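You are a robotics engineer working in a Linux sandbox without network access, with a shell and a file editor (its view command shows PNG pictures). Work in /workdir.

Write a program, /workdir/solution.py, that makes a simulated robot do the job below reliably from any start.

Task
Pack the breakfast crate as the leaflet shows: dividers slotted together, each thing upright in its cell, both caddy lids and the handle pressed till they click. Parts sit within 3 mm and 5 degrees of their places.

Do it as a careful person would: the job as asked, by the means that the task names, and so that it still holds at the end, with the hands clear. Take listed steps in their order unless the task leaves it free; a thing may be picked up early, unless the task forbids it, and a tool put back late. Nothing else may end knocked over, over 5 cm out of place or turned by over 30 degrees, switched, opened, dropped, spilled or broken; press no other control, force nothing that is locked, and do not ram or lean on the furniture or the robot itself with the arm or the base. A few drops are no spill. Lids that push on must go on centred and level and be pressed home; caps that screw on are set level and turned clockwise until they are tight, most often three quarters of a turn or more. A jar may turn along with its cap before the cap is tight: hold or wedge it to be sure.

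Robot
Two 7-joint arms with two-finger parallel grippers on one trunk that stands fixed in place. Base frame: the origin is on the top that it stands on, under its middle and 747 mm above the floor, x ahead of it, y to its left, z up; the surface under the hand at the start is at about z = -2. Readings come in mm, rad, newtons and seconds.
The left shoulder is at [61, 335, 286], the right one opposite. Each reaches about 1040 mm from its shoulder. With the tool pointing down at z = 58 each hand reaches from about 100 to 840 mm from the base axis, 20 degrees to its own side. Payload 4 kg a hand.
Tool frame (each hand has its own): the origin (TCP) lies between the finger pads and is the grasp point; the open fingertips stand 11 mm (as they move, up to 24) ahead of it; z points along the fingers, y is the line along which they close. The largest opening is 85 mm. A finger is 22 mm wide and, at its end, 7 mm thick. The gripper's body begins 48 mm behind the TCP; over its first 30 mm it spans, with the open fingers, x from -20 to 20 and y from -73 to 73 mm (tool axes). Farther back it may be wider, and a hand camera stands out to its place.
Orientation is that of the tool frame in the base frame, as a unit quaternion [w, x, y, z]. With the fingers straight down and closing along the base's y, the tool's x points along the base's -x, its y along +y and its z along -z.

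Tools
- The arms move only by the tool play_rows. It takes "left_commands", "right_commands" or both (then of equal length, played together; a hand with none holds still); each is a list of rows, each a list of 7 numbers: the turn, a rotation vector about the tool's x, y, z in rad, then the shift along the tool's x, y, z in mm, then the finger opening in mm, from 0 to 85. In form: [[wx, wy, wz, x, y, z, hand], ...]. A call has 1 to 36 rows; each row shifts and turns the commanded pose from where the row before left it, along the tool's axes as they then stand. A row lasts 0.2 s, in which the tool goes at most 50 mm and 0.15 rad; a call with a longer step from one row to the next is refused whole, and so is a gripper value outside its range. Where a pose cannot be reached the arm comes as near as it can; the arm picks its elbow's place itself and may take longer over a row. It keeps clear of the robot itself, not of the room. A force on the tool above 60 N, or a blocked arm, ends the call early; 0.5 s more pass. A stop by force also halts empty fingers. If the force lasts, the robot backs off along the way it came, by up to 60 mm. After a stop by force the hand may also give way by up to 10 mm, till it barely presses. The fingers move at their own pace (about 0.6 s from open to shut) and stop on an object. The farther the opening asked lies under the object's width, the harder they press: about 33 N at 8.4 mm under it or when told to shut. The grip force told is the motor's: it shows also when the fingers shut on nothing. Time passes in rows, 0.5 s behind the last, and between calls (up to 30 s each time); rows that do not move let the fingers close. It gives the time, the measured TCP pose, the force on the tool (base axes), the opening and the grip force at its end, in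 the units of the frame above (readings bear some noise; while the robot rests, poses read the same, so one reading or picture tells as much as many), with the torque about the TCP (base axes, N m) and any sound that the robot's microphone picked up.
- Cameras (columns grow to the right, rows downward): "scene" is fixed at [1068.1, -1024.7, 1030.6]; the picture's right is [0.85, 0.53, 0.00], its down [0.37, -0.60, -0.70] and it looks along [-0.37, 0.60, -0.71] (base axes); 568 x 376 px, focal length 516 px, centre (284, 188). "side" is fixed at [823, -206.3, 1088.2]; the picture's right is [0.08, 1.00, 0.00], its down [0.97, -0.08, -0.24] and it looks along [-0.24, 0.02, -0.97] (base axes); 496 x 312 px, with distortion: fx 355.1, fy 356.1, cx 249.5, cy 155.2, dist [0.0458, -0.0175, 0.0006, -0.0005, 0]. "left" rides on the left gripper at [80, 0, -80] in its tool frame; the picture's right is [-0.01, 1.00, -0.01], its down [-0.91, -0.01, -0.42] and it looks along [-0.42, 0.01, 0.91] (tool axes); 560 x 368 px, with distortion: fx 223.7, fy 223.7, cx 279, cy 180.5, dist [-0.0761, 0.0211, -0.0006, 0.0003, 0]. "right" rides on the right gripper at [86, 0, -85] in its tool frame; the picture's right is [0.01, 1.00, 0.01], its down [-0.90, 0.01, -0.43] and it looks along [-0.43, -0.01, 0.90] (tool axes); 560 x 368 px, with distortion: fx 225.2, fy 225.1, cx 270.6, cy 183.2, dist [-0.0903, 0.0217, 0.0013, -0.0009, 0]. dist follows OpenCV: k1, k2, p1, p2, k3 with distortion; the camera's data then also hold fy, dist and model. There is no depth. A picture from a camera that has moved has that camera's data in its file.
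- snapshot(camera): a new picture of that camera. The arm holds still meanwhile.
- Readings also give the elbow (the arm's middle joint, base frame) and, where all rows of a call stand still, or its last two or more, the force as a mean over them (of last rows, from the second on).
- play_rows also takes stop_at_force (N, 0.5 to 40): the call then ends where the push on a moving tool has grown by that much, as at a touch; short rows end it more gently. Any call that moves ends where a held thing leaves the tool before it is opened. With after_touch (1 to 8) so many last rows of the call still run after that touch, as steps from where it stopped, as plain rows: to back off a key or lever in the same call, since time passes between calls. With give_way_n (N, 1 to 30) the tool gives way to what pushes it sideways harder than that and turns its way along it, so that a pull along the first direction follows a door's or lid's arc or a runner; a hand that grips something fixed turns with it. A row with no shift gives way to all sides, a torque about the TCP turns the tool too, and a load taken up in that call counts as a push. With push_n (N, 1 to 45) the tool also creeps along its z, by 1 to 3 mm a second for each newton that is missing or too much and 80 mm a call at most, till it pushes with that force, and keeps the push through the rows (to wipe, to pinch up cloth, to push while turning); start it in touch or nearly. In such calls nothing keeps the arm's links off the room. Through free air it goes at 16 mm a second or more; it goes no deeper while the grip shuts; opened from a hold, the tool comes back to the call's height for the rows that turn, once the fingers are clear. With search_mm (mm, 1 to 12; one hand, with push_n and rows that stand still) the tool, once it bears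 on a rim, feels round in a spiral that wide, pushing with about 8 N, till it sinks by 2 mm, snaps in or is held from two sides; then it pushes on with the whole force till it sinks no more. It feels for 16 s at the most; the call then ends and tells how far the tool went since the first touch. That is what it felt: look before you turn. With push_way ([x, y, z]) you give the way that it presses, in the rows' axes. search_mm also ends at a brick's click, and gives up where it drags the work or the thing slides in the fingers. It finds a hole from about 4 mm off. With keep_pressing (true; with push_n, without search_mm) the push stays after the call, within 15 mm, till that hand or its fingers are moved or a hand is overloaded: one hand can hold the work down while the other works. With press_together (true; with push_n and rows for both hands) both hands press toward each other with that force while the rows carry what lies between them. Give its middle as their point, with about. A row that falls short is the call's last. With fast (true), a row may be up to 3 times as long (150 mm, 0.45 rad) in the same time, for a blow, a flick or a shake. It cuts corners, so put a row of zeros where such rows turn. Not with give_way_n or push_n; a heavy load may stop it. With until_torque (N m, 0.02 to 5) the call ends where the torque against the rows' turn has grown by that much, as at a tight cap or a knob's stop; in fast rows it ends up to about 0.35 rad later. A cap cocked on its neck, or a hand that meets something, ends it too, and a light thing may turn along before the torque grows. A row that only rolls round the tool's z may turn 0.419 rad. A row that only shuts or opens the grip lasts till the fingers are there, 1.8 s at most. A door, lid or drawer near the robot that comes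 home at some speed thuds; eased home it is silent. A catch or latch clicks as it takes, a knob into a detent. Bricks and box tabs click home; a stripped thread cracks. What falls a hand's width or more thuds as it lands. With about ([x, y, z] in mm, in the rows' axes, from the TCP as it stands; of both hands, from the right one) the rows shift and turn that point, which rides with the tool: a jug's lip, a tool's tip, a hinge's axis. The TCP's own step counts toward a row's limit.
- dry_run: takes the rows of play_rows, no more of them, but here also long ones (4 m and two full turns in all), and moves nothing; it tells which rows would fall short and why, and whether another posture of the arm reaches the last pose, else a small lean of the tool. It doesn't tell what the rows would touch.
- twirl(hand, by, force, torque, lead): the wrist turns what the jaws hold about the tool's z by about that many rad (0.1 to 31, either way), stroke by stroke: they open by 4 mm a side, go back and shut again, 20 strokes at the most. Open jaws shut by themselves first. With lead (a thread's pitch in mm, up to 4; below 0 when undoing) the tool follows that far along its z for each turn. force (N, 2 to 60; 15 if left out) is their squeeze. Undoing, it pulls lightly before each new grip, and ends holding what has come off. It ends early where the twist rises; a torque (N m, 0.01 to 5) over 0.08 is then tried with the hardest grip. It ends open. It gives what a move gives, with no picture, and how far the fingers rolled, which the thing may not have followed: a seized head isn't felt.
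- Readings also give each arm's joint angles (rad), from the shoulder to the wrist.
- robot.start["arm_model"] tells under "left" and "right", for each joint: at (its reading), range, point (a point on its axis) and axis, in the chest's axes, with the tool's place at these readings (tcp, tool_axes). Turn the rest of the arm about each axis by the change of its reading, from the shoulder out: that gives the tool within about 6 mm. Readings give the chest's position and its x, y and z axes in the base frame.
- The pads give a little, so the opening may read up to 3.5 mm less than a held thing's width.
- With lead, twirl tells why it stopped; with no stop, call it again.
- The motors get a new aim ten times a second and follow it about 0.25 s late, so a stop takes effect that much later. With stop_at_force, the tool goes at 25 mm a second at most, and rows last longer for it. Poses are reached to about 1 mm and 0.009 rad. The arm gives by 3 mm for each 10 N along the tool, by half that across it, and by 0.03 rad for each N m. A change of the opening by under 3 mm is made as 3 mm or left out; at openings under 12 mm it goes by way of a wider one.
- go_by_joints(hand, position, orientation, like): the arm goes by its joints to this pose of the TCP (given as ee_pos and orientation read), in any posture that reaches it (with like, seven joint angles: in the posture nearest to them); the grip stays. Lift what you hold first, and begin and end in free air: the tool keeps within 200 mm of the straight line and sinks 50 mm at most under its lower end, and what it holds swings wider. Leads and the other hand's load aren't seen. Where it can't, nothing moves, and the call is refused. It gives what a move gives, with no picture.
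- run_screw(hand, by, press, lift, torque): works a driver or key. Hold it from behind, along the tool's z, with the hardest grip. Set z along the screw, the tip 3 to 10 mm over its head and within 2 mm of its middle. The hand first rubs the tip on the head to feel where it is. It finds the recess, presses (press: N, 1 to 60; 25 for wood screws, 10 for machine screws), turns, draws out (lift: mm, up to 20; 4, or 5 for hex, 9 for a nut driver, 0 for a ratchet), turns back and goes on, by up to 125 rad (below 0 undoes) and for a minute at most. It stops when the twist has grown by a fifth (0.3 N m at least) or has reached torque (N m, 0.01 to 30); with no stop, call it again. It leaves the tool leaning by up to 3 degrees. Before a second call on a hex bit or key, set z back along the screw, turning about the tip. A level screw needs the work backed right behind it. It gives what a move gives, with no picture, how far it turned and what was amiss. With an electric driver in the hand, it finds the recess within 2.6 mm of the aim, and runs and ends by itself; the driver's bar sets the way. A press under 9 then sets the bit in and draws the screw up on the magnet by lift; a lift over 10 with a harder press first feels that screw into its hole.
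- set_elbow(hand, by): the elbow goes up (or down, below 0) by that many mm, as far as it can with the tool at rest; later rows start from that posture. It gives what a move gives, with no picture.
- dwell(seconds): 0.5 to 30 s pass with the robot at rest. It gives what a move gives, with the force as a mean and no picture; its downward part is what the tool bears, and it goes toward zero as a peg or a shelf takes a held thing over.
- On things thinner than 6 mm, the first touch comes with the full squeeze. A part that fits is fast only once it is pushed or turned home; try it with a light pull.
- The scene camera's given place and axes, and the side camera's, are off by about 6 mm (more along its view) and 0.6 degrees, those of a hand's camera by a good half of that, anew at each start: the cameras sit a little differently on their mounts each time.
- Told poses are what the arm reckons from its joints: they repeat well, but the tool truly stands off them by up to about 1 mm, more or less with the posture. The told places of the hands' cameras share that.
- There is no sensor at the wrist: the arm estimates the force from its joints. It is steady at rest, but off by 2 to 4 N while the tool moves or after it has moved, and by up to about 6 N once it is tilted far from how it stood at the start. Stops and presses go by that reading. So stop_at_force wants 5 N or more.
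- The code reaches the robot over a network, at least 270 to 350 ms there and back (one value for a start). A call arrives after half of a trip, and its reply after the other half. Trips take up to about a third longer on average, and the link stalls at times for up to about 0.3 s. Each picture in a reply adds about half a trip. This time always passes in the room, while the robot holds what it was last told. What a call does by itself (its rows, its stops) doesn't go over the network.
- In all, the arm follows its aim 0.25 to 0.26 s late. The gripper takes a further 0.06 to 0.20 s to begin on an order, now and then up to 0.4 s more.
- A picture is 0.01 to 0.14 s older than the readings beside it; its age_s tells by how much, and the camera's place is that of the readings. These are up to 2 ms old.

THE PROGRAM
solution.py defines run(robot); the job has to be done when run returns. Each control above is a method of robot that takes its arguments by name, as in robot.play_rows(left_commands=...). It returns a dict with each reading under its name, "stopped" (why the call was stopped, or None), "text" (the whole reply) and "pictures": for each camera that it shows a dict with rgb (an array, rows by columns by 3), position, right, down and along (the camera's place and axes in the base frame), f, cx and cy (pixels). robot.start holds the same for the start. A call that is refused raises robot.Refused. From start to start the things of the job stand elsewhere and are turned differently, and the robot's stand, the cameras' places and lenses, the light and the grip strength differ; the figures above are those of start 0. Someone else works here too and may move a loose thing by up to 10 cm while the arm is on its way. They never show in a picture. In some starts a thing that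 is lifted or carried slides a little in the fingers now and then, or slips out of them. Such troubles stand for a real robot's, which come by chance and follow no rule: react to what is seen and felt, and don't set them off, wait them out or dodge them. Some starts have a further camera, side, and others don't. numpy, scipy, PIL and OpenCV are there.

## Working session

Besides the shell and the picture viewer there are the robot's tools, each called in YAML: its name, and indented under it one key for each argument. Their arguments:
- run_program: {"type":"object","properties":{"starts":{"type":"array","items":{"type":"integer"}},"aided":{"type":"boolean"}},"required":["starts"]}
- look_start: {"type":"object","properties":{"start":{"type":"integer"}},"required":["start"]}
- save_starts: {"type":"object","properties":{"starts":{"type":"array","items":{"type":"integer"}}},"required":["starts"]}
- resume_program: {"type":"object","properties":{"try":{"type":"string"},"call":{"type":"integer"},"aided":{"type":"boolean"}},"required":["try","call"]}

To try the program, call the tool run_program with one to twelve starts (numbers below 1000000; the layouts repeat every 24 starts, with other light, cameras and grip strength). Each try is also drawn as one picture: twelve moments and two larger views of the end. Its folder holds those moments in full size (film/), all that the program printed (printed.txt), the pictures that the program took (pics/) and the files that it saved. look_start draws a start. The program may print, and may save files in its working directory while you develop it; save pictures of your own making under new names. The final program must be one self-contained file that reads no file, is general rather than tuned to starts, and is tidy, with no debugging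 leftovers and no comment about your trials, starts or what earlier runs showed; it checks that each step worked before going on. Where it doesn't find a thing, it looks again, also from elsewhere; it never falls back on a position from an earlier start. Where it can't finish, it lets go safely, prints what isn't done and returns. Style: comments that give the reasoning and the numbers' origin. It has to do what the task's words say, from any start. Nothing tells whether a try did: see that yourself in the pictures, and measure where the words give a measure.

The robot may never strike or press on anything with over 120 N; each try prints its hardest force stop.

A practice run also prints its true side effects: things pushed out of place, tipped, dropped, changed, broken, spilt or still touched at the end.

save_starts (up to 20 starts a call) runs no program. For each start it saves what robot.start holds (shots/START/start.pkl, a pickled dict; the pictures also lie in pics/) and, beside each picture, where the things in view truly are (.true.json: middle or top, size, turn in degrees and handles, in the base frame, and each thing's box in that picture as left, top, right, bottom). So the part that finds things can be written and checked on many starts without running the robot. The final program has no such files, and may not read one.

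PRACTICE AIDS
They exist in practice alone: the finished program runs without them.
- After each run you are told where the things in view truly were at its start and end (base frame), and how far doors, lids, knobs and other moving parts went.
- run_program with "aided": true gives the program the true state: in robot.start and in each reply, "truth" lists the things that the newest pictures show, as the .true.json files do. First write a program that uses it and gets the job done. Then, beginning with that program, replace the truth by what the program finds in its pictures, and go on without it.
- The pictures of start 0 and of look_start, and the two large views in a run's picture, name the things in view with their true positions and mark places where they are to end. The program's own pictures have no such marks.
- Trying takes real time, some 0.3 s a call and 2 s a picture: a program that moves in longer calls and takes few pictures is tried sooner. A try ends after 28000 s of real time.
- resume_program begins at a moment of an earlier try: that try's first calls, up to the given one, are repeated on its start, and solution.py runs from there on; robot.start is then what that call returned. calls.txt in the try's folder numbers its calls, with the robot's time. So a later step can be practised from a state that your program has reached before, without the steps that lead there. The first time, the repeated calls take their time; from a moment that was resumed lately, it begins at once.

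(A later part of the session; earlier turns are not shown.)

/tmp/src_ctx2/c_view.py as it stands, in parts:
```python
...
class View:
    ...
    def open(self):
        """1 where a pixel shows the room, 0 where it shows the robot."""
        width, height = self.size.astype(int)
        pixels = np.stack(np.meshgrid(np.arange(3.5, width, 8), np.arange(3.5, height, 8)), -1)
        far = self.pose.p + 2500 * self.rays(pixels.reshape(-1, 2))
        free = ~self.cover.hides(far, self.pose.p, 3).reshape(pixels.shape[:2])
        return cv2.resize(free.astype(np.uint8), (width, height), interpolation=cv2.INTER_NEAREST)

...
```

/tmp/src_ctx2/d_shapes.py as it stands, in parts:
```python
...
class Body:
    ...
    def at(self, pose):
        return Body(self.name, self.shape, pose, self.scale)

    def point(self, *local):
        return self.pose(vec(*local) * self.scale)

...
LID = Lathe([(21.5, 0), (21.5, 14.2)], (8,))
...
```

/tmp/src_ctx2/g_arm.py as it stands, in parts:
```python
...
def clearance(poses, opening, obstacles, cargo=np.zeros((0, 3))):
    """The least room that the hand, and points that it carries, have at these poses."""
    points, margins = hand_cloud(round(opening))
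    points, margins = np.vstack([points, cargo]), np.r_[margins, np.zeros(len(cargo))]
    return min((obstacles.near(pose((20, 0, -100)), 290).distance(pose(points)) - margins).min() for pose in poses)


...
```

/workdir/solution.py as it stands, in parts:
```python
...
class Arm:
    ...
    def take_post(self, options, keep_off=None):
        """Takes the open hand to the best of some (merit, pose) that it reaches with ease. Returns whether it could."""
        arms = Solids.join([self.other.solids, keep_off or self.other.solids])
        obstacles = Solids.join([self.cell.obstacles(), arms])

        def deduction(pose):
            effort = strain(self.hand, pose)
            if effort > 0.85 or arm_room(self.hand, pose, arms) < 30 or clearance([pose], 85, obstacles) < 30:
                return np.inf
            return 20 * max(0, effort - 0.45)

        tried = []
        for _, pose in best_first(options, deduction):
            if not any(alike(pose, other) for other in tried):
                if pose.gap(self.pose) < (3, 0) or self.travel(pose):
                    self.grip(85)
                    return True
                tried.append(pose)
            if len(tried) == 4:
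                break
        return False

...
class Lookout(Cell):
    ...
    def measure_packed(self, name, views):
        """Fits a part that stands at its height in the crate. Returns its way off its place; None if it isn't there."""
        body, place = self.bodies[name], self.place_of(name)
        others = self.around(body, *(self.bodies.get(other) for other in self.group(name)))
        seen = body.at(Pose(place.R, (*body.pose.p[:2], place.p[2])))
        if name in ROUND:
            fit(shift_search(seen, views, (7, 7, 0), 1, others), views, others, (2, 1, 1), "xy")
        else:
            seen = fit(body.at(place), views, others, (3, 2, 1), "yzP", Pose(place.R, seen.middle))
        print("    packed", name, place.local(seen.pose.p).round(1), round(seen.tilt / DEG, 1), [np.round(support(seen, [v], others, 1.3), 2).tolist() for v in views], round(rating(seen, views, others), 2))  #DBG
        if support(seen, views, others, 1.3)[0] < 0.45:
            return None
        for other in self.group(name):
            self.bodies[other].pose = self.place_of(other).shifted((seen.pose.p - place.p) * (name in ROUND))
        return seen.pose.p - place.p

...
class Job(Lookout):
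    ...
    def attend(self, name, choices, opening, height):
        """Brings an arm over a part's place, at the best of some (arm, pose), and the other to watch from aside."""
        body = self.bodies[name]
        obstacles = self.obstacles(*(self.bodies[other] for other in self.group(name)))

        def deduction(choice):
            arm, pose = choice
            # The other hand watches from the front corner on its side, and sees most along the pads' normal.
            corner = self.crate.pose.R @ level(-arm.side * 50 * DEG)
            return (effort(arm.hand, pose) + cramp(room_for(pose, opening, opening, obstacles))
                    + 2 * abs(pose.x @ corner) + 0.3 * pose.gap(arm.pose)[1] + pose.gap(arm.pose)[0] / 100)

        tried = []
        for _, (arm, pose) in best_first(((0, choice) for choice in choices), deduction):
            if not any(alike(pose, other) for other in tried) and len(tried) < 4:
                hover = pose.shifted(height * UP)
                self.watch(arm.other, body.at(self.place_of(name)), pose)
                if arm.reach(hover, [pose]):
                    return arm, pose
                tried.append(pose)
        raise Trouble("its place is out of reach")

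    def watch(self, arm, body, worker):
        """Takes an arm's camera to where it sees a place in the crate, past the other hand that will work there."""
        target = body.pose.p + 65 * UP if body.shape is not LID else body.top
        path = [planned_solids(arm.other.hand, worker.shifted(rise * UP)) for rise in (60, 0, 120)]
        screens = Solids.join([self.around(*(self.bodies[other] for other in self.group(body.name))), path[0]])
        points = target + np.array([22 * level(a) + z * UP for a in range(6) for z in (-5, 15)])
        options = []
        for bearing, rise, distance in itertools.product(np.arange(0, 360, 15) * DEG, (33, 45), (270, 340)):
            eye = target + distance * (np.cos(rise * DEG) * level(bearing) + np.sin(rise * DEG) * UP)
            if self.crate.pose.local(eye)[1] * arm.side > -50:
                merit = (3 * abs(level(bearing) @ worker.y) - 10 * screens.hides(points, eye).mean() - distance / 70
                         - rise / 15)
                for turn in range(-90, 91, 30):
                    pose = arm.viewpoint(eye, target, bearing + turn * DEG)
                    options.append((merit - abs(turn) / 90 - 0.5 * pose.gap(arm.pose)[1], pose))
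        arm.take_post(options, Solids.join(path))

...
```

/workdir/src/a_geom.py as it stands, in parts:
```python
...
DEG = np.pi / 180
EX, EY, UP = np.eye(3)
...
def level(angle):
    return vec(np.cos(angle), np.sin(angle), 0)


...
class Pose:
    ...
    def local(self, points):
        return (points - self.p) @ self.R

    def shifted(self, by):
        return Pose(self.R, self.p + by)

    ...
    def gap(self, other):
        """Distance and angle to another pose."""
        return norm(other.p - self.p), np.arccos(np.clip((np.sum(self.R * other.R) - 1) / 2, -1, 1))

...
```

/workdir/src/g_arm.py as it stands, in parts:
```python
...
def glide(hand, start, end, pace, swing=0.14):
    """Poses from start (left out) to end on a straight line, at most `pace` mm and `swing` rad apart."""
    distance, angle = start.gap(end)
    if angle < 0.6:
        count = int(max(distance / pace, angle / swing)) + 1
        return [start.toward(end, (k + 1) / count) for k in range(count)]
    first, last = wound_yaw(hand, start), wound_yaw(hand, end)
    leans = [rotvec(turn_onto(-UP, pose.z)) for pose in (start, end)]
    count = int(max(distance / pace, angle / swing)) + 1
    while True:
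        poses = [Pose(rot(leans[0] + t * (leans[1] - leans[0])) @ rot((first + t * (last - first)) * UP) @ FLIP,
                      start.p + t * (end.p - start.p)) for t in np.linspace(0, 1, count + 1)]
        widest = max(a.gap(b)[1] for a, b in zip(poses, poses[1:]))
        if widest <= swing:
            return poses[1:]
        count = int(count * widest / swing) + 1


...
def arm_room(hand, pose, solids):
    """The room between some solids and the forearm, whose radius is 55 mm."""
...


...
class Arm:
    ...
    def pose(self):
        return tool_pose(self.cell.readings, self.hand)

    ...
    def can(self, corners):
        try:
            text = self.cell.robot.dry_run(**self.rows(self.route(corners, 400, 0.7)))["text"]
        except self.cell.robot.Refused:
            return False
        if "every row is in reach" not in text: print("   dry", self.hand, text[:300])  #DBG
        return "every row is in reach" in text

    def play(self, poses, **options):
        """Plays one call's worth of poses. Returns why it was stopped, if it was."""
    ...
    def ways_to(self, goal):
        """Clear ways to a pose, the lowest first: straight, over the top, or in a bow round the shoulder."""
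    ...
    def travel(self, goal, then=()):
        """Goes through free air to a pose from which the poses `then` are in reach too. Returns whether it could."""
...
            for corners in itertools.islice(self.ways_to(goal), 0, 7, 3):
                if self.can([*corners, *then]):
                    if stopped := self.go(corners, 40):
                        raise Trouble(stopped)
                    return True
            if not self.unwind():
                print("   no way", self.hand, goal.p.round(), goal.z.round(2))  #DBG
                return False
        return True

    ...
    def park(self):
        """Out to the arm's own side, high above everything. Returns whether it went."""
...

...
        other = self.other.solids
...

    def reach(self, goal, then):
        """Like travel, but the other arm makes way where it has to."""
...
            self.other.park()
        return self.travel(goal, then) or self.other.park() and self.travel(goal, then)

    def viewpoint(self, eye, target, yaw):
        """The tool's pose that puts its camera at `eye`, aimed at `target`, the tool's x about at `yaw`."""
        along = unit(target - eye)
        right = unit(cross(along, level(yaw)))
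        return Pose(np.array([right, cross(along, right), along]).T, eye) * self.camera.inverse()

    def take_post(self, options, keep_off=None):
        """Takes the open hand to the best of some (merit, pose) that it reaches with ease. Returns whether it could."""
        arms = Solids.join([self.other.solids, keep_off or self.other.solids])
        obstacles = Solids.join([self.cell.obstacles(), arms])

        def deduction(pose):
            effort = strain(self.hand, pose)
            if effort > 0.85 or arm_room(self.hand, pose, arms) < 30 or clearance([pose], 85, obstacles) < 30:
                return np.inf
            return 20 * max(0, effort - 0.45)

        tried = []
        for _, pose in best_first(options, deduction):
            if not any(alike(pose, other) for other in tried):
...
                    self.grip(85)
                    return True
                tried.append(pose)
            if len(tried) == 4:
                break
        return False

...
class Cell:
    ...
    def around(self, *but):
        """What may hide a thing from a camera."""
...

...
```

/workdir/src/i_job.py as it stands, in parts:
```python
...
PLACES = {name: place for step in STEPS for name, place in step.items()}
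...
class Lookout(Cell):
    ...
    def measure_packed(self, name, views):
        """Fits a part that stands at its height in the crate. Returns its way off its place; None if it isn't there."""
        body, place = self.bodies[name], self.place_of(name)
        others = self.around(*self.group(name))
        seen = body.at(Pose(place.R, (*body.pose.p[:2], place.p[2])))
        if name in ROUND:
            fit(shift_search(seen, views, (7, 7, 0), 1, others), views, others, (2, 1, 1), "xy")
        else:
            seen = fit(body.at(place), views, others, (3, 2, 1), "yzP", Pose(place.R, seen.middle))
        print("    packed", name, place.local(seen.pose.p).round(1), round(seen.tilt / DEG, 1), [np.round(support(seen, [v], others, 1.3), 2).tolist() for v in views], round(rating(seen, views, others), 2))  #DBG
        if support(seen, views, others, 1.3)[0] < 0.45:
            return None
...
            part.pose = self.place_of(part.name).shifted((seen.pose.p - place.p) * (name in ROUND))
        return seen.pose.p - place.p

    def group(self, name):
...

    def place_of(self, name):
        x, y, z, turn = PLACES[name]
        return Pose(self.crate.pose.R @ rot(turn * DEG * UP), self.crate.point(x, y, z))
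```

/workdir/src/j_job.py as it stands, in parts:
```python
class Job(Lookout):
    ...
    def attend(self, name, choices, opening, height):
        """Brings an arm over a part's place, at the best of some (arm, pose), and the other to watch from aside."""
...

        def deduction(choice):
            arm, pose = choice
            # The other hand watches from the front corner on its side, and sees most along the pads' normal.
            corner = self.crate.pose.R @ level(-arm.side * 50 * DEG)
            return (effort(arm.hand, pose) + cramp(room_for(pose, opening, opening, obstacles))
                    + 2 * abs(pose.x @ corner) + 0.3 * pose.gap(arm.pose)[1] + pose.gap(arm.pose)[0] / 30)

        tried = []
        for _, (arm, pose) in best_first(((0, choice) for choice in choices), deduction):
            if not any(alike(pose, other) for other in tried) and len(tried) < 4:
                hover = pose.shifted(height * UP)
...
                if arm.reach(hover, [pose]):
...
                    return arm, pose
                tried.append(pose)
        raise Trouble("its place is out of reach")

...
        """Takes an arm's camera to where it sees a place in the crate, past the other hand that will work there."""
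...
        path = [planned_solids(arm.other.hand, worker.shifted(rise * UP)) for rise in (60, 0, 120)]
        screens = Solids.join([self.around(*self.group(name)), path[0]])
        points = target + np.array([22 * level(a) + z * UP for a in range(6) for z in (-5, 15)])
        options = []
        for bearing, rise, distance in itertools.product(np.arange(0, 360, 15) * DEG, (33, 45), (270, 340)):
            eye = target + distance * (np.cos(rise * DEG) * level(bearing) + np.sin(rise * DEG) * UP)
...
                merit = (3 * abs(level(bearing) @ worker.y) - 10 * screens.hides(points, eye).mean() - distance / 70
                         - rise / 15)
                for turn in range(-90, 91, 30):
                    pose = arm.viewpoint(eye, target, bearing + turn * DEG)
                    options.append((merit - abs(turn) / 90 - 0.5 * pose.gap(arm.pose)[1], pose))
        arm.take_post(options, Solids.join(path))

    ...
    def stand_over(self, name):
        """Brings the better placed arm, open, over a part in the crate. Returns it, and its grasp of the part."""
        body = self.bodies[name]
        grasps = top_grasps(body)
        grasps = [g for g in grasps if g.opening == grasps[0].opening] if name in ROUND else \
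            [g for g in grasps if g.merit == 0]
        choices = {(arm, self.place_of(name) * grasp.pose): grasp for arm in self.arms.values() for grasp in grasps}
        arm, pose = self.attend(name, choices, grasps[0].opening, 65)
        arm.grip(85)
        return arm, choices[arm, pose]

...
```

```bash
cd /workdir && cat > dev/ed.py <<'EOF'
def sub(path, old, new):
    s=open(path).read(); assert s.count(old)==1,(path,s.count(old),old); open(path,'w').write(s.replace(old,new))
def between(path, a, b, new):
    s=open(path).read(); i=s.index(a); j=s.index(b,i+1) if b else len(s); open(path,'w').write(s[:i]+new+s[j:])
EOF
PYTHONPATH=dev python - <<'EOF'
from ed import *
between('src/g_arm.py','    def reach(self','    def viewpoint','''    def crowded(self, poses):
        other = self.other.solids
        return min(clearance(poses, 85, other, self.cargo), arm_room(self.hand, poses[0], other)) < 25

    def reach(self, goal, then):
        """Like travel, but the other arm makes way where it has to."""
        if self.crowded([goal, *then]):
            self.other.park()
        return self.travel(goal, then) or self.other.park() and self.travel(goal, then)

''')
sub('src/g_arm.py','''        while True:
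            for corners in itertools.islice(self.ways_to(goal), 0, 7, 3):''','''        while self.pose.gap(goal)[0] > 8 or self.pose.gap(goal)[1] > 3 * DEG:
            for corners in itertools.islice(self.ways_to(goal), 0, 7, 3):''')
sub('src/g_arm.py','''#DBG
                return False

    def unwind''','''#DBG
                return False
        return True

    def unwind''')
sub('src/g_arm.py','if pose.gap(self.pose) < (3, 0) or self.travel(pose):','if self.travel(pose):')
sub('src/j_job.py','''                self.watch(arm.other, body.at(self.place_of(name)), pose)
                if arm.reach(hover, [pose]):
                    return arm, pose''','''                if arm.crowded([hover, pose]):
                    self.watch(arm.other, name, pose)
                if arm.reach(hover, [pose]):
                    self.watch(arm.other, name, pose)
                    return arm, pose''')
sub('src/j_job.py','''        body = self.bodies[name]
        obstacles = self.obstacles(*(self.bodies[other] for other in self.group(name)))
''','''        obstacles = self.obstacles(*self.group(name))
''')
sub('src/j_job.py','pose.gap(arm.pose)[0] / 100)','pose.gap(arm.pose)[0] / 30)')
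sub('src/j_job.py','def watch(self, arm, body, worker):','def watch(self, arm, name, worker):')
sub('src/j_job.py','target = body.pose.p + 65 * UP if body.shape is not LID else body.top','target = self.crate.point(*PLACES[name][:2], 75)')
sub('src/j_job.py','self.around(*(self.bodies[other] for other in self.group(body.name)))','self.around(*self.group(name))')
sub('src/j_job.py','if self.crate.pose.local(eye)[1] * arm.side > -50:','if level(bearing) @ self.crate.pose.y * arm.side > 0.3:')
sub('src/i_job.py','self.around(body, *(self.bodies.get(other) for other in self.group(name)))','self.around(*self.group(name))')
sub('src/i_job.py','''        for other in self.group(name):
            self.bodies[other].pose = self.place_of(other).shifted(''','''        for part in self.group(name):
            part.pose = self.place_of(part.name).shifted(''')
between('src/i_job.py','    def group','    def place_of','''    def group(self, name):
        """A part, and with a lid its caddy."""
        return [self.bodies[part] for part in {name, name.removesuffix(" lid")}]

''')
EOF
cd dev; export OMP_NUM_THREADS=1 OPENBLAS_NUM_THREADS=1; (python mock.py - 005_start0 '006*' 008_start2 '010_start2*' > /tmp/m1.txt 2>&1 &  python mock.py - '010_start3*' '011*' > /tmp/m2.txt 2>&1; wait); cat /tmp/m1.txt /tmp/m2.txt | sed 's/np.float64//g' | grep -v "'handle': ([1-9]\|meet -[789]\." | cut -c1-150
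```

```text
== 005_start0 calls 335 clock 740 cpu 10 undone ['tea lid']
tea lid: it is hard to get at, and waits
  merit -99 {}
tea lid: no hand gets at it
  merit -99 {}
tea lid: no hand gets at it
  merit -99 {}
tea lid: no hand gets at it
  merit -99 {}
tea lid: no hand gets at it
  merit -99 {}
tea lid: no hand gets at it
  pick salt right -4.1 room 40.0 59 [ 0.  0. 72.] [ 280. -476.   70.] [ 0.  0. -1.]
   no way left [ 488. -120.  198.] [ 0. -0. -1.]
== 006_start10 calls 389 clock 883 cpu 14 undone ['pepper', 'honey']
  meet -6.9 [ -40. -273.  202.] [-0.39  0.67 -0.63] [ 0.18 -0.31 -0.93] room 20.4
  meet -6.2 [ -40. -273.  202.] [-0.33  0.33 -0.89] [ 0.33 -0.33 -0.89] room 6.2
   no way right [594. -47. 165.] [-0.42  0.72 -0.55]
   no way right [532. 184. 147.] [ 0.  0. -1.]
   no way right [532. 184. 147.] [ 0.  0. -1.]
   no way right [532. 184. 147.] [-0. -0. -1.]
   no way right [532. 184. 147.] [-0.  0. -1.]
   no way right [532. 184. 147.] [-0.  0. -1.]
pepper: its place is out of reach
   no way right [532. 184. 147.] [ 0.  0. -1.]
   no way right [532. 184. 147.] [-0. -0. -1.]
   no way right [532. 184. 147.] [-0.  0. -1.]
   no way right [532. 184. 147.] [-0.  0. -1.]
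pepper: its place is out of reach
   no way right [532. 184. 147.] [ 0.  0. -1.]
   no way right [532. 184. 147.] [-0. -0. -1.]
   no way right [532. 184. 147.] [-0.  0. -1.]
   no way right [532. 184. 147.] [-0.  0. -1.]
pepper: its place is out of reach
honey: its place is out of reach
honey: its place is out of reach
honey: its place is out of reach
   no way right [532. 184. 147.] [ 0.  0. -1.]
   no way right [532. 184. 147.] [-0. -0. -1.]
   no way right [532. 184. 147.] [-0.  0. -1.]
   no way right [532. 184. 147.] [ 0.  0. -1.]
pepper: its place is out of reach
   no way right [532. 184. 147.] [ 0.  0. -1.]
   no way right [532. 184. 147.] [-0. -0. -1.]
   no way right [532. 184. 147.] [-0.  0. -1.]
   no way right [532. 184. 147.] [ 0.  0. -1.]
pepper: its place is out of reach
   no way right [532. 184. 147.] [ 0.  0. -1.]
   no way right [532. 184. 147.] [-0. -0. -1.]
   no way right [532. 184. 147.] [-0.  0. -1.]
   no way right [532. 184. 147.] [ 0.  0. -1.]
pepper: its place is out of reach
honey: its place is out of reach
honey: its place is out of reach
honey: its place is out of reach
== 006_start12 calls 310 clock 753 cpu 17 undone ['long divider 2', 'tea lid', 'handle']
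  merit -80.2 {'handle': (-18.8), 'short divider 1': (0.0), 'short divider 2': (0.0), 'short divider 3': (0.0)}
  pick long divider 1 left -80.2 room -5.8 8 [-31.   0.  65.] [744. 293.  69.] [-0.  0. -1.]
  merit -99 {'handle': 0, 'short divider 1': 0, 'short divider 2': 0, 'short divider 3': 0}
long divider 2: no hand gets at it
  merit -99 {'handle': 0, 'short divider 1': 0, 'short divider 2': 0, 'short divider 3': 0}
long divider 2: no hand gets at it
  merit -99 {'handle': 0, 'short divider 1': 0, 'short divider 2': 0, 'short divider 3': 0}
long divider 2: no hand gets at it
  merit -99 {'handle': 0, 'short divider 1': 0, 'short divider 2': 0, 'short divider 3': 0}
long divider 2: no hand gets at it
  merit -99 {'handle': 0, 'short divider 1': 0, 'short divider 2': 0, 'short divider 3': 0}
long divider 2: no hand gets at it
  merit -99 {'handle': 0, 'short divider 1': 0, 'short divider 2': 0, 'short divider 3': 0}
long divider 2: no hand gets at it
tea: it is hard to get at, and waits
  merit -6.8 {'honey': (0.0), 'pepper': (0.7)}
  pick tea right -6.8 room 6.0 50 [-11.  11.  32.] [ 246. -355.   33.] [-0.38  0.04 -0.92]
tea lid: it is hard to get at, and waits
  merit -99 {}
tea lid: no hand gets at it
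  merit -99 {}
tea lid: no hand gets at it
  merit -99 {}
tea lid: no hand gets at it
  merit -99 {}
tea lid: no hand gets at it
  merit -99 {}
tea lid: no hand gets at it
   no way right [535. -23. 148.] [ 0. -0. -1.]
  merit -99 {'long divider 2': 0}
handle: no hand gets at it
  merit -99 {'long divider 2': 0}
handle: no hand gets at it
  merit -99 {'long divider 2': 0}
handle: no hand gets at it
  merit -99 {'long divider 2': 0}
handle: no hand gets at it
  merit -99 {'long divider 2': 0}
handle: no hand gets at it
  merit -99 {'long divider 2': 0}
handle: no hand gets at it
== 006_start13 calls 372 clock 830 cpu 9 undone []
  meet -6.8 [ -41. -273.  203.] [-0.39  0.67 -0.63] [ 0.18 -0.31 -0.93] room 8.6
== 006_start15 calls 364 clock 844 cpu 13 undone ['water']
  meet -6.9 [ -41. -278.  206.] [-0.39  0.67 -0.63] [ 0.18 -0.31 -0.93] room 29.3
   no way right [501. 174. 194.] [-0.  0. -1.]
   no way right [501. 174. 194.] [ 0. -0. -1.]
   no way right [501. 174. 194.] [ 0.  0. -1.]
   no way right [501. 174. 194.] [ 0.  0. -1.]
water: its place is out of reach
   no way right [501. 174. 194.] [-0.  0. -1.]
   no way right [501. 174. 194.] [ 0. -0. -1.]
   no way right [501. 174. 194.] [ 0.  0. -1.]
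   no way right [501. 174. 194.] [ 0.  0. -1.]
water: its place is out of reach
   no way right [501. 174. 194.] [-0.  0. -1.]
   no way right [501. 174. 194.] [ 0. -0. -1.]
   no way right [501. 174. 194.] [ 0.  0. -1.]
   no way right [501. 174. 194.] [ 0.  0. -1.]
water: its place is out of reach
   no way right [501. 174. 194.] [-0.  0. -1.]
   no way right [501. 174. 194.] [ 0. -0. -1.]
   no way right [501. 174. 194.] [ 0.  0. -1.]
   no way right [501. 174. 194.] [ 0.  0. -1.]
water: its place is out of reach
   no way right [501. 174. 194.] [-0.  0. -1.]
   no way right [501. 174. 194.] [ 0. -0. -1.]
   no way right [501. 174. 194.] [ 0.  0. -1.]
   no way right [501. 174. 194.] [ 0.  0. -1.]
water: its place is out of reach
   no way right [501. 174. 194.] [-0.  0. -1.]
   no way right [501. 174. 194.] [ 0. -0. -1.]
   no way right [501. 174. 194.] [ 0.  0. -1.]
   no way right [501. 174. 194.] [ 0.  0. -1.]
water: its place is out of reach
tea lid: it is hard to get at, and waits
  merit -5.9 {}
  pick tea lid left -5.9 room 2.3 62 [ 0.  0. 25.] [678.  19.  25.] [-0.01 -0.02 -1.  ]
  pick jam right -4.9 room 13.8 60 [ 0.  0. 71.] [ 312. -289.   71.] [ 0.  0. -1.]
== 006_start19 calls 379 clock 865 cpu 10 undone ['honey']
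  merit -5.7 {'tea lid': (0.0)}
  pick short divider 2 left -5.7 room 1.0 8 [55.  0. 44.] [611. 268.  46.] [-0.  0. -1.]
   no way right [403.   4. 187.] [ 0.65  0.18 -0.74]
honey: its place is out of reach
honey: its place is out of reach
honey: its place is out of reach
honey: its place is out of reach
honey: its place is out of reach
honey: its place is out of reach
== 006_start7 calls 336 clock 752 cpu 8 undone ['tea lid']
tea lid: it is hard to get at, and waits
  merit -99 {'jam': 0}
tea lid: no hand gets at it
  merit -99 {'jam': 0}
tea lid: no hand gets at it
  merit -99 {'jam': 0}
tea lid: no hand gets at it
  merit -99 {'jam': 0}
tea lid: no hand gets at it
  merit -99 {'jam': 0}
tea lid: no hand gets at it
  pick jam right -4.9 room 40.0 59 [ 0.  0. 70.] [702. -75.  75.] [ 0.  0. -1.]
   no way left [580. -65. 148.] [-0. -0. -1.]
== 008_start2 calls 21 clock 150 cpu 0 undone ['long divider 1', 'long divider 2', 'short divider 1', 'short divider 2', 'short divider 3', 'milk', 'o
Traceback (most recent call last):
  File "/workdir/dev/mock.py", line 51, in <module>
    try: j.pack()
         ~~~~~~^^
  File "/workdir/src/j_job.py", line 341, in pack
    self.advance(name, insist=tries[name] > 0 or not waiting)
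    ~~~~~~~~~~~~^^^^^^^^^^^^^^^^^^^^^^^^^^^^^^^^^^^^^^^^^^^^^
  File "/workdir/src/j_job.py", line 326, in advance
    self.search(name)
    ~~~~~~~~~~~^^^^^^
  File "/workdir/src/i_job.py", line 125, in search
    self.find(PLACES, views, self.board.point(-20, y, 0), 450)
    ~~~~~~~~~^^^^^^^^^^^^^^^^^^^^^^^^^^^^^^^^^^^^^^^^^^^^^^^^^
  File "/workdir/src/i_job.py", line 89, in find
    for body in find_bars(shapes, self.board, views, middle, reach, self.known()) if shapes else ():
                ~~~~~~~~~^^^^^^^^^^^^^^^^^^^^^^^^^^^^^^^^^^^^^^^^^^^^^^^^^^^^^^^^
  File "/workdir/src/f_round.py", line 283, in find_bars
    for guess in bar_guesses(views, vec(*middle[:2], z), reach, half_width, by_half)]
                 ~~~~~~~~~~~^^^^^^^^^^^^^^^^^^^^^^^^^^^^^^^^^^^^^^^^^^^^^^^^^^^^^^^^
  File "/workdir/src/f_round.py", line 266, in bar_guesses
    field = edge_field(views, grid_points(Pose(p=middle), cells, cells))
  File "/workdir/src/e_find.py", line 17, in edge_field
    pixels, seen = view.project(points)
                   ^^^^^^^^^^^^
AttributeError: 'NoneType' object has no attribute 'project'
== 010_start30 calls 328 clock 726 cpu 11 undone ['pepper']
  merit -6.5 {}
  pick coffee lid right -6.5 room 1.8 60 [ 0.  0. 25.] [698. -31.  26.] [ 0.03 -0.   -1.  ]
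pepper: it is hard to get at, and waits
  merit -99 {}
pepper: no hand gets at it
  merit -99 {}
pepper: no hand gets at it
  merit -99 {}
pepper: no hand gets at it
  merit -99 {}
pepper: no hand gets at it
  merit -99 {}
pepper: no hand gets at it
== 010_start32 calls 354 clock 790 cpu 11 undone []
tea lid: it is hard to get at, and waits
  merit -8.6 {'honey': (0.1)}
  pick tea lid right -8.6 room 1.7 59 [ 0.  0. 25.] [689. -19.  24.] [-0.02  0.   -1.  ]
== 010_start33 calls 357 clock 798 cpu 8 undone []
== 010_start35 calls 355 clock 775 cpu 6 undone []
   no way right [ 418. -132.  197.] [ 0.38  0.41 -0.83]
  pick tea lid left -4.6 room 1.6 60 [ 0.  0. 25.] [656.  16.  29.] [-0.01 -0.   -1.  ]
== 011_start38 calls 353 clock 777 cpu 10 undone []
  pick tea lid left -4.2 room 1.1 60 [ 0.  0. 25.] [657.  29.  29.] [-0.01 -0.02 -1.  ]
== 011_start40 calls 385 clock 863 cpu 19 undone []
  merit -5.6 {'handle': (0.0), 'short divider 1': (0.0), 'short divider 2': (0.0), 'short divider 3': (0.0)}
  pick long divider 1 left -5.6 room 3.0 11 [ 0.  0. 64.] [503. 335.  71.] [-0. -0. -1.]
orange juice: it is hard to get at, and waits
  merit -12.1 {'tea': (0.0), 'biscuits': (1.3)}
  pick orange juice right -12.1 room 0.5 49 [ 4. 17. 13.] [ 564. -415.   38.] [-0.26  0.02 -0.97]
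== 011_start41 calls 198 clock 477 cpu 27 undone ['coffee', 'tea lid', 'coffee lid', 'jam', 'salt', 'pepper', 'honey', 'handle']
  merit -7.1 {'pepper': (0.0), 'jam': (0.0), 'tea lid': (-1.5)}
  pick coffee right -7.1 room 24.2 60 [ 0.  0. 74.] [708. -58.  80.] [ 0.  0. -1.]
   no way right [504. 175. 151.] [ 0. -0. -1.]
   no way right [504. 175. 151.] [ 0. -0. -1.]
   no way right [504. 175. 151.] [-0.  0. -1.]
   no way right [504. 175. 151.] [ 0.  0. -1.]
   no way right [504. 175. 151.] [-0. -0. -1.]
coffee: its place is out of reach
   no way right [504. 175. 151.] [ 0. -0. -1.]
   no way right [504. 175. 151.] [-0.  0. -1.]
   no way right [504. 175. 151.] [ 0.  0. -1.]
   no way right [504. 175. 151.] [-0. -0. -1.]
coffee: its place is out of reach
   no way right [504. 175. 151.] [ 0. -0. -1.]
   no way right [504. 175. 151.] [-0.  0. -1.]
   no way right [504. 175. 151.] [ 0.  0. -1.]
   no way right [504. 175. 151.] [-0. -0. -1.]
coffee: its place is out of reach
   no way right [504. 175. 151.] [ 0. -0. -1.]
   no way right [504. 175. 151.] [-0.  0. -1.]
   no way right [504. 175. 151.] [ 0.  0. -1.]
   no way right [504. 175. 151.] [-0. -0. -1.]
coffee: its place is out of reach
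   no way right [504. 175. 151.] [ 0. -0. -1.]
   no way right [504. 175. 151.] [-0.  0. -1.]
   no way right [504. 175. 151.] [ 0.  0. -1.]
   no way right [504. 175. 151.] [-0. -0. -1.]
coffee: its place is out of reach
   no way right [504. 175. 151.] [ 0. -0. -1.]
   no way right [504. 175. 151.] [-0.  0. -1.]
   no way right [504. 175. 151.] [ 0.  0. -1.]
   no way right [504. 175. 151.] [-0. -0. -1.]
coffee: its place is out of reach
   no way right [ 628. -321.  111.] [ 0. -0. -1.]
   no way right [ 541. -337.  111.] [ 0. -0. -1.]
   no way right [ 628. -321.  111.] [-0. -0. -1.]
   no way right [ 628. -321.  111.] [ 0.  0. -1.]
   no way right [ 541. -337.  111.] [-0. -0. -1.]
   no way right [ 541. -337.  111.] [ 0.  0. -1.]
tea lid: there is no free spot for it
   no way right [ 628. -321.  111.] [ 0. -0. -1.]
   no way right [ 541. -337.  111.] [ 0. -0. -1.]
   no way right [ 628. -321.  111.] [-0. -0. -1.]
   no way right [ 628. -321.  111.] [ 0.  0. -1.]
   no way right [ 541. -337.  111.] [-0. -0. -1.]
   no way right [ 541. -337.  111.] [ 0.  0. -1.]
tea lid: there is no free spot for it
   no way right [ 628. -321.  111.] [ 0. -0. -1.]
   no way right [ 541. -337.  111.] [ 0. -0. -1.]
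   no way right [ 628. -321.  111.] [-0. -0. -1.]
   no way right [ 628. -321.  111.] [ 0.  0. -1.]
   no way right [ 541. -337.  111.] [-0. -0. -1.]
   no way right [ 541. -337.  111.] [ 0.  0. -1.]
tea lid: there is no free spot for it
   no way right [ 628. -321.  111.] [ 0. -0. -1.]
   no way right [ 541. -337.  111.] [ 0. -0. -1.]
   no way right [ 628. -321.  111.] [-0. -0. -1.]
   no way right [ 628. -321.  111.] [ 0.  0. -1.]
   no way right [ 541. -337.  111.] [-0. -0. -1.]
   no way right [ 541. -337.  111.] [ 0.  0. -1.]
coffee lid: there is no free spot for it
   no way right [ 628. -321.  111.] [ 0. -0. -1.]
   no way right [ 541. -337.  111.] [ 0. -0. -1.]
   no way right [ 628. -321.  111.] [-0. -0. -1.]
   no way right [ 628. -321.  111.] [ 0.  0. -1.]
   no way right [ 541. -337.  111.] [-0. -0. -1.]
   no way right [ 541. -337.  111.] [ 0.  0. -1.]
coffee lid: there is no free spot for it
   no way right [ 628. -321.  111.] [ 0. -0. -1.]
   no way right [ 541. -337.  111.] [ 0. -0. -1.]
   no way right [ 628. -321.  111.] [-0. -0. -1.]
   no way right [ 628. -321.  111.] [ 0.  0. -1.]
   no way right [ 541. -337.  111.] [-0. -0. -1.]
   no way right [ 541. -337.  111.] [ 0.  0. -1.]
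coffee lid: there is no free spot for it
   no way right [ 628. -321.  111.] [ 0. -0. -1.]
   no way right [ 541. -337.  111.] [ 0. -0. -1.]
   no way right [ 628. -321.  111.] [-0. -0. -1.]
   no way right [ 628. -321.  111.] [ 0.  0. -1.]
   no way right [ 541. -337.  111.] [-0. -0. -1.]
   no way right [ 541. -337.  111.] [ 0.  0. -1.]
tea lid: there is no free spot for it
   no way right [ 628. -321.  111.] [ 0. -0. -1.]
   no way right [ 541. -337.  111.] [ 0. -0. -1.]
   no way right [ 628. -321.  111.] [-0. -0. -1.]
   no way right [ 628. -321.  111.] [ 0.  0. -1.]
   no way right [ 541. -337.  111.] [-0. -0. -1.]
   no way right [ 541. -337.  111.] [ 0.  0. -1.]
tea lid: there is no free spot for it
   no way right [ 628. -321.  111.] [ 0. -0. -1.]
   no way right [ 541. -337.  111.] [ 0. -0. -1.]
   no way right [ 628. -321.  111.] [-0. -0. -1.]
   no way right [ 628. -321.  111.] [ 0.  0. -1.]
   no way right [ 541. -337.  111.] [-0. -0. -1.]
   no way right [ 541. -337.  111.] [ 0.  0. -1.]
tea lid: there is no free spot for it
   no way right [ 628. -321.  111.] [ 0. -0. -1.]
   no way right [ 541. -337.  111.] [ 0. -0. -1.]
   no way right [ 628. -321.  111.] [-0. -0. -1.]
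   no way right [ 628. -321.  111.] [ 0.  0. -1.]
   no way right [ 541. -337.  111.] [-0. -0. -1.]
   no way right [ 541. -337.  111.] [ 0.  0. -1.]
coffee lid: there is no free spot for it
   no way right [ 628. -321.  111.] [ 0. -0. -1.]
< truncated lines 321-1050 >
...eft [680. 276. 171.] [-0.  0. -1.]
   no way left [615. 174. 171.] [-0.  0. -1.]
biscuits: there is no free spot for it
   no way left [687. 453. 162.] [-0.  0. -1.]
   no way left [687. 453. 162.] [ 0. -0. -1.]
   no way left [659. 242. 171.] [-0.  0. -1.]
   no way left [637. 208. 171.] [-0.  0. -1.]
   no way left [680. 276. 171.] [-0.  0. -1.]
   no way left [615. 174. 171.] [-0.  0. -1.]
biscuits: there is no free spot for it
   no way left [687. 453. 162.] [-0.  0. -1.]
   no way left [687. 453. 162.] [ 0. -0. -1.]
   no way left [659. 242. 171.] [-0.  0. -1.]
   no way left [637. 208. 171.] [-0.  0. -1.]
   no way left [680. 276. 171.] [-0.  0. -1.]
   no way left [615. 174. 171.] [-0.  0. -1.]
coffee: there is no free spot for it
   no way left [687. 453. 162.] [-0.  0. -1.]
   no way left [687. 453. 162.] [ 0. -0. -1.]
   no way left [659. 242. 171.] [-0.  0. -1.]
   no way left [637. 208. 171.] [-0.  0. -1.]
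   no way left [680. 276. 171.] [-0.  0. -1.]
   no way left [615. 174. 171.] [-0.  0. -1.]
coffee: there is no free spot for it
   no way left [687. 453. 162.] [-0.  0. -1.]
   no way left [687. 453. 162.] [ 0. -0. -1.]
   no way left [659. 242. 171.] [-0.  0. -1.]
   no way left [637. 208. 171.] [-0.  0. -1.]
   no way left [680. 276. 171.] [-0.  0. -1.]
   no way left [615. 174. 171.] [-0.  0. -1.]
coffee: there is no free spot for it
   no way left [687. 453. 162.] [-0.  0. -1.]
   no way left [687. 453. 162.] [ 0. -0. -1.]
   no way left [659. 242. 171.] [-0.  0. -1.]
   no way left [637. 208. 171.] [-0.  0. -1.]
   no way left [680. 276. 171.] [-0.  0. -1.]
   no way left [615. 174. 171.] [-0.  0. -1.]
tea lid: there is no free spot for it
   no way left [687. 453. 162.] [-0.  0. -1.]
   no way left [687. 453. 162.] [ 0. -0. -1.]
   no way left [659. 242. 171.] [-0.  0. -1.]
   no way left [637. 208. 171.] [-0.  0. -1.]
   no way left [680. 276. 171.] [-0.  0. -1.]
   no way left [615. 174. 171.] [-0.  0. -1.]
tea lid: there is no free spot for it
   no way left [687. 453. 162.] [-0.  0. -1.]
   no way left [687. 453. 162.] [ 0. -0. -1.]
   no way left [659. 242. 171.] [-0.  0. -1.]
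   no way left [637. 208. 171.] [-0.  0. -1.]
   no way left [680. 276. 171.] [-0.  0. -1.]
   no way left [615. 174. 171.] [-0.  0. -1.]
tea lid: there is no free spot for it
   no way left [687. 453. 162.] [-0.  0. -1.]
   no way left [687. 453. 162.] [ 0. -0. -1.]
   no way left [659. 242. 171.] [-0.  0. -1.]
   no way left [637. 208. 171.] [-0.  0. -1.]
   no way left [680. 276. 171.] [-0.  0. -1.]
   no way left [615. 174. 171.] [-0.  0. -1.]
coffee lid: there is no free spot for it
   no way left [687. 453. 162.] [-0.  0. -1.]
   no way left [687. 453. 162.] [ 0. -0. -1.]
   no way left [659. 242. 171.] [-0.  0. -1.]
   no way left [637. 208. 171.] [-0.  0. -1.]
   no way left [680. 276. 171.] [-0.  0. -1.]
   no way left [615. 174. 171.] [-0.  0. -1.]
coffee lid: there is no free spot for it
   no way left [687. 453. 162.] [-0.  0. -1.]
   no way left [687. 453. 162.] [ 0. -0. -1.]
   no way left [659. 242. 171.] [-0.  0. -1.]
   no way left [637. 208. 171.] [-0.  0. -1.]
   no way left [680. 276. 171.] [-0.  0. -1.]
   no way left [615. 174. 171.] [-0.  0. -1.]
coffee lid: there is no free spot for it
   no way left [687. 453. 162.] [-0.  0. -1.]
   no way left [687. 453. 162.] [ 0. -0. -1.]
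   no way left [659. 242. 171.] [-0.  0. -1.]
   no way left [637. 208. 171.] [-0.  0. -1.]
   no way left [680. 276. 171.] [-0.  0. -1.]
   no way left [615. 174. 171.] [-0.  0. -1.]
tea lid: there is no free spot for it
   no way left [687. 453. 162.] [-0.  0. -1.]
   no way left [687. 453. 162.] [ 0. -0. -1.]
   no way left [659. 242. 171.] [-0.  0. -1.]
   no way left [637. 208. 171.] [-0.  0. -1.]
   no way left [680. 276. 171.] [-0.  0. -1.]
   no way left [615. 174. 171.] [-0.  0. -1.]
tea lid: there is no free spot for it
   no way left [687. 453. 162.] [-0.  0. -1.]
   no way left [687. 453. 162.] [ 0. -0. -1.]
   no way left [659. 242. 171.] [-0.  0. -1.]
   no way left [637. 208. 171.] [-0.  0. -1.]
   no way left [680. 276. 171.] [-0.  0. -1.]
   no way left [615. 174. 171.] [-0.  0. -1.]
tea lid: there is no free spot for it
   no way left [687. 453. 162.] [-0.  0. -1.]
   no way left [687. 453. 162.] [ 0. -0. -1.]
   no way left [659. 242. 171.] [-0.  0. -1.]
   no way left [637. 208. 171.] [-0.  0. -1.]
   no way left [680. 276. 171.] [-0.  0. -1.]
   no way left [615. 174. 171.] [-0.  0. -1.]
coffee lid: there is no free spot for it
   no way left [687. 453. 162.] [-0.  0. -1.]
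   no way left [687. 453. 162.] [ 0. -0. -1.]
   no way left [659. 242. 171.] [-0.  0. -1.]
   no way left [637. 208. 171.] [-0.  0. -1.]
   no way left [680. 276. 171.] [-0.  0. -1.]
   no way left [615. 174. 171.] [-0.  0. -1.]
coffee lid: there is no free spot for it
   no way left [687. 453. 162.] [-0.  0. -1.]
   no way left [687. 453. 162.] [ 0. -0. -1.]
   no way left [659. 242. 171.] [-0.  0. -1.]
   no way left [637. 208. 171.] [-0.  0. -1.]
   no way left [680. 276. 171.] [-0.  0. -1.]
   no way left [615. 174. 171.] [-0.  0. -1.]
coffee lid: there is no free spot for it
   no way left [687. 453. 162.] [-0.  0. -1.]
   no way left [687. 453. 162.] [ 0. -0. -1.]
   no way left [659. 242. 171.] [-0.  0. -1.]
   no way left [637. 208. 171.] [-0.  0. -1.]
   no way left [680. 276. 171.] [-0.  0. -1.]
   no way left [615. 174. 171.] [-0.  0. -1.]
jam: there is no free spot for it
   no way left [687. 453. 162.] [-0.  0. -1.]
   no way left [687. 453. 162.] [ 0. -0. -1.]
   no way left [659. 242. 171.] [-0.  0. -1.]
   no way left [637. 208. 171.] [-0.  0. -1.]
   no way left [680. 276. 171.] [-0.  0. -1.]
   no way left [615. 174. 171.] [-0.  0. -1.]
jam: there is no free spot for it
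   no way left [687. 453. 162.] [-0.  0. -1.]
   no way left [687. 453. 162.] [ 0. -0. -1.]
   no way left [659. 242. 171.] [-0.  0. -1.]
   no way left [637. 208. 171.] [-0.  0. -1.]
   no way left [680. 276. 171.] [-0.  0. -1.]
   no way left [615. 174. 171.] [-0.  0. -1.]
jam: there is no free spot for it
   no way left [687. 453. 162.] [-0.  0. -1.]
   no way left [687. 453. 162.] [ 0. -0. -1.]
   no way left [659. 242. 171.] [-0.  0. -1.]
   no way left [637. 208. 171.] [-0.  0. -1.]
   no way left [680. 276. 171.] [-0.  0. -1.]
   no way left [615. 174. 171.] [-0.  0. -1.]
salt: there is no free spot for it
   no way left [687. 453. 162.] [-0.  0. -1.]
   no way left [687. 453. 162.] [ 0. -0. -1.]
   no way left [659. 242. 171.] [-0.  0. -1.]
   no way left [637. 208. 171.] [-0.  0. -1.]
   no way left [680. 276. 171.] [-0.  0. -1.]
   no way left [615. 174. 171.] [-0.  0. -1.]
salt: there is no free spot for it
   no way left [687. 453. 162.] [-0.  0. -1.]
   no way left [687. 453. 162.] [ 0. -0. -1.]
   no way left [659. 242. 171.] [-0.  0. -1.]
   no way left [637. 208. 171.] [-0.  0. -1.]
   no way left [680. 276. 171.] [-0.  0. -1.]
   no way left [615. 174. 171.] [-0.  0. -1.]
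salt: there is no free spot for it
   no way left [687. 453. 162.] [-0.  0. -1.]
   no way left [687. 453. 162.] [ 0. -0. -1.]
   no way left [659. 242. 171.] [-0.  0. -1.]
   no way left [637. 208. 171.] [-0.  0. -1.]
   no way left [680. 276. 171.] [-0.  0. -1.]
   no way left [615. 174. 171.] [-0.  0. -1.]
pepper: there is no free spot for it
   no way left [687. 453. 162.] [-0.  0. -1.]
   no way left [687. 453. 162.] [ 0. -0. -1.]
   no way left [659. 242. 171.] [-0.  0. -1.]
   no way left [637. 208. 171.] [-0.  0. -1.]
   no way left [680. 276. 171.] [-0.  0. -1.]
   no way left [615. 174. 171.] [-0.  0. -1.]
pepper: there is no free spot for it
   no way left [687. 453. 162.] [-0.  0. -1.]
   no way left [687. 453. 162.] [ 0. -0. -1.]
   no way left [659. 242. 171.] [-0.  0. -1.]
   no way left [637. 208. 171.] [-0.  0. -1.]
   no way left [680. 276. 171.] [-0.  0. -1.]
   no way left [615. 174. 171.] [-0.  0. -1.]
pepper: there is no free spot for it
   no way left [687. 453. 162.] [-0.  0. -1.]
   no way left [687. 453. 162.] [ 0. -0. -1.]
   no way left [659. 242. 171.] [-0.  0. -1.]
   no way left [637. 208. 171.] [-0.  0. -1.]
   no way left [680. 276. 171.] [-0.  0. -1.]
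   no way left [615. 174. 171.] [-0.  0. -1.]
honey: there is no free spot for it
   no way left [687. 453. 162.] [-0.  0. -1.]
   no way left [687. 453. 162.] [ 0. -0. -1.]
   no way left [659. 242. 171.] [-0.  0. -1.]
   no way left [637. 208. 171.] [-0.  0. -1.]
   no way left [680. 276. 171.] [-0.  0. -1.]
   no way left [615. 174. 171.] [-0.  0. -1.]
honey: there is no free spot for it
   no way left [687. 453. 162.] [-0.  0. -1.]
   no way left [687. 453. 162.] [ 0. -0. -1.]
   no way left [659. 242. 171.] [-0.  0. -1.]
   no way left [637. 208. 171.] [-0.  0. -1.]
   no way left [680. 276. 171.] [-0.  0. -1.]
   no way left [615. 174. 171.] [-0.  0. -1.]
honey: there is no free spot for it
   no way left [687. 453. 162.] [-0.  0. -1.]
   no way left [687. 453. 162.] [ 0. -0. -1.]
   no way left [659. 242. 171.] [-0.  0. -1.]
   no way left [637. 208. 171.] [-0.  0. -1.]
   no way left [680. 276. 171.] [-0.  0. -1.]
   no way left [615. 174. 171.] [-0.  0. -1.]
jam: there is no free spot for it
   no way left [687. 453. 162.] [-0.  0. -1.]
   no way left [687. 453. 162.] [ 0. -0. -1.]
   no way left [659. 242. 171.] [-0.  0. -1.]
   no way left [637. 208. 171.] [-0.  0. -1.]
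   no way left [680. 276. 171.] [-0.  0. -1.]
   no way left [615. 174. 171.] [-0.  0. -1.]
jam: there is no free spot for it
   no way left [687. 453. 162.] [-0.  0. -1.]
   no way left [687. 453. 162.] [ 0. -0. -1.]
   no way left [659. 242. 171.] [-0.  0. -1.]
   no way left [637. 208. 171.] [-0.  0. -1.]
   no way left [680. 276. 171.] [-0.  0. -1.]
   no way left [615. 174. 171.] [-0.  0. -1.]
jam: there is no free spot for it
   no way left [687. 453. 162.] [-0.  0. -1.]
   no way left [687. 453. 162.] [ 0. -0. -1.]
   no way left [659. 242. 171.] [-0.  0. -1.]
   no way left [637. 208. 171.] [-0.  0. -1.]
   no way left [680. 276. 171.] [-0.  0. -1.]
   no way left [615. 174. 171.] [-0.  0. -1.]
salt: there is no free spot for it
   no way left [687. 453. 162.] [-0.  0. -1.]
   no way left [687. 453. 162.] [ 0. -0. -1.]
   no way left [659. 242. 171.] [-0.  0. -1.]
   no way left [637. 208. 171.] [-0.  0. -1.]
   no way left [680. 276. 171.] [-0.  0. -1.]
   no way left [615. 174. 171.] [-0.  0. -1.]
salt: there is no free spot for it
   no way left [687. 453. 162.] [-0.  0. -1.]
   no way left [687. 453. 162.] [ 0. -0. -1.]
   no way left [659. 242. 171.] [-0.  0. -1.]
   no way left [637. 208. 171.] [-0.  0. -1.]
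   no way left [680. 276. 171.] [-0.  0. -1.]
   no way left [615. 174. 171.] [-0.  0. -1.]
salt: there is no free spot for it
   no way left [687. 453. 162.] [-0.  0. -1.]
   no way left [687. 453. 162.] [ 0. -0. -1.]
   no way left [659. 242. 171.] [-0.  0. -1.]
   no way left [637. 208. 171.] [-0.  0. -1.]
   no way left [680. 276. 171.] [-0.  0. -1.]
   no way left [615. 174. 171.] [-0.  0. -1.]
pepper: there is no free spot for it
   no way left [687. 453. 162.] [-0.  0. -1.]
   no way left [687. 453. 162.] [ 0. -0. -1.]
   no way left [659. 242. 171.] [-0.  0. -1.]
   no way left [637. 208. 171.] [-0.  0. -1.]
   no way left [680. 276. 171.] [-0.  0. -1.]
   no way left [615. 174. 171.] [-0.  0. -1.]
pepper: there is no free spot for it
   no way left [687. 453. 162.] [-0.  0. -1.]
   no way left [687. 453. 162.] [ 0. -0. -1.]
   no way left [659. 242. 171.] [-0.  0. -1.]
   no way left [637. 208. 171.] [-0.  0. -1.]
   no way left [680. 276. 171.] [-0.  0. -1.]
   no way left [615. 174. 171.] [-0.  0. -1.]
pepper: there is no free spot for it
   no way left [687. 453. 162.] [-0.  0. -1.]
   no way left [687. 453. 162.] [ 0. -0. -1.]
   no way left [659. 242. 171.] [-0.  0. -1.]
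   no way left [637. 208. 171.] [-0.  0. -1.]
   no way left [680. 276. 171.] [-0.  0. -1.]
   no way left [615. 174. 171.] [-0.  0. -1.]
honey: there is no free spot for it
   no way left [687. 453. 162.] [-0.  0. -1.]
   no way left [687. 453. 162.] [ 0. -0. -1.]
   no way left [659. 242. 171.] [-0.  0. -1.]
   no way left [637. 208. 171.] [-0.  0. -1.]
   no way left [680. 276. 171.] [-0.  0. -1.]
   no way left [615. 174. 171.] [-0.  0. -1.]
honey: there is no free spot for it
   no way left [687. 453. 162.] [-0.  0. -1.]
   no way left [687. 453. 162.] [ 0. -0. -1.]
   no way left [659. 242. 171.] [-0.  0. -1.]
   no way left [637. 208. 171.] [-0.  0. -1.]
   no way left [680. 276. 171.] [-0.  0. -1.]
   no way left [615. 174. 171.] [-0.  0. -1.]
honey: there is no free spot for it
== 011_start46 calls 378 clock 850 cpu 9 undone ['honey']
tea lid: it is hard to get at, and waits
coffee lid: it is hard to get at, and waits
  merit -8.1 {'coffee lid': (0.0)}
  pick tea lid left -8.1 room 2.5 62 [ 0.  0. 25.] [721.  56.  31.] [ 0.02 -0.   -1.  ]
  merit -6.0 {'pepper': (0.3)}
  pick coffee lid right -6.0 room 2.4 62 [ 0.  0. 25.] [696. -41.  31.] [ 0.03  0.   -1.  ]
  pick jam right -5.0 room 18.7 60 [ 0.  0. 71.] [ 739. -198.   77.] [ 0.  0. -1.]
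pepper: it is hard to get at, and waits
honey: its place is out of reach
honey: its place is out of reach
honey: its place is out of reach
  merit -5.1 {'honey': (0.0)}
  pick pepper right -5.1 room 40.0 60 [ 0.  0. 73.] [ 714. -106.   79.] [ 0.  0. -1.]
honey: its place is out of reach
honey: its place is out of reach
honey: its place is out of reach
== 011_start47 calls 113 clock 326 cpu 2 undone ['orange juice', 'berry juice', 'water', 'tea', 'muesli', 'biscuits', 'coffee', 'tea lid', 'coffee lid
  merit -8.9 {'handle': (0.0), 'short divider 1': (0.0), 'short divider 2': (0.0), 'short divider 3': (2.4)}
  pick long divider 2 left -8.9 room 0.6 11 [ 0.  0. 62.] [416. 351.  63.] [ 0.  0. -1.]
   no way right [374.  18. 184.] [ 0.45  0.19 -0.87]
Traceback (most recent call last):
  File "/workdir/dev/mock.py", line 51, in <module>
    try: j.pack()
         ~~~~~~^^
  File "/workdir/src/j_job.py", line 341, in pack
    self.advance(name, insist=tries[name] > 0 or not waiting)
    ~~~~~~~~~~~~^^^^^^^^^^^^^^^^^^^^^^^^^^^^^^^^^^^^^^^^^^^^^
  File "/workdir/src/j_job.py", line 326, in advance
    self.search(name)
    ~~~~~~~~~~~^^^^^^
  File "/workdir/src/i_job.py", line 122, in search
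    if body in self.doubted(best_views(views, body.middle, 5), body.middle, 1):
                            ~~~~~~~~~~^^^^^^^^^^^^^^^^^^^^^^^
  File "/workdir/src/f_round.py", line 202, in best_views
    return sorted((v for v in views if v.sees(point[None])[0]), key=lambda v: norm(v.pose.p - point))[:most]
           ~~~~~~^^^^^^^^^^^^^^^^^^^^^^^^^^^^^^^^^^^^^^^^^^^^^^^^^^^^^^^^^^^^^^^^^^^^^^^^^^^^^^^^^^^^
  File "/workdir/src/f_round.py", line 202, in <genexpr>
    return sorted((v for v in views if v.sees(point[None])[0]), key=lambda v: norm(v.pose.p - point))[:most]
                                       ^^^^^^
AttributeError: 'NoneType' object has no attribute 'sees'
```

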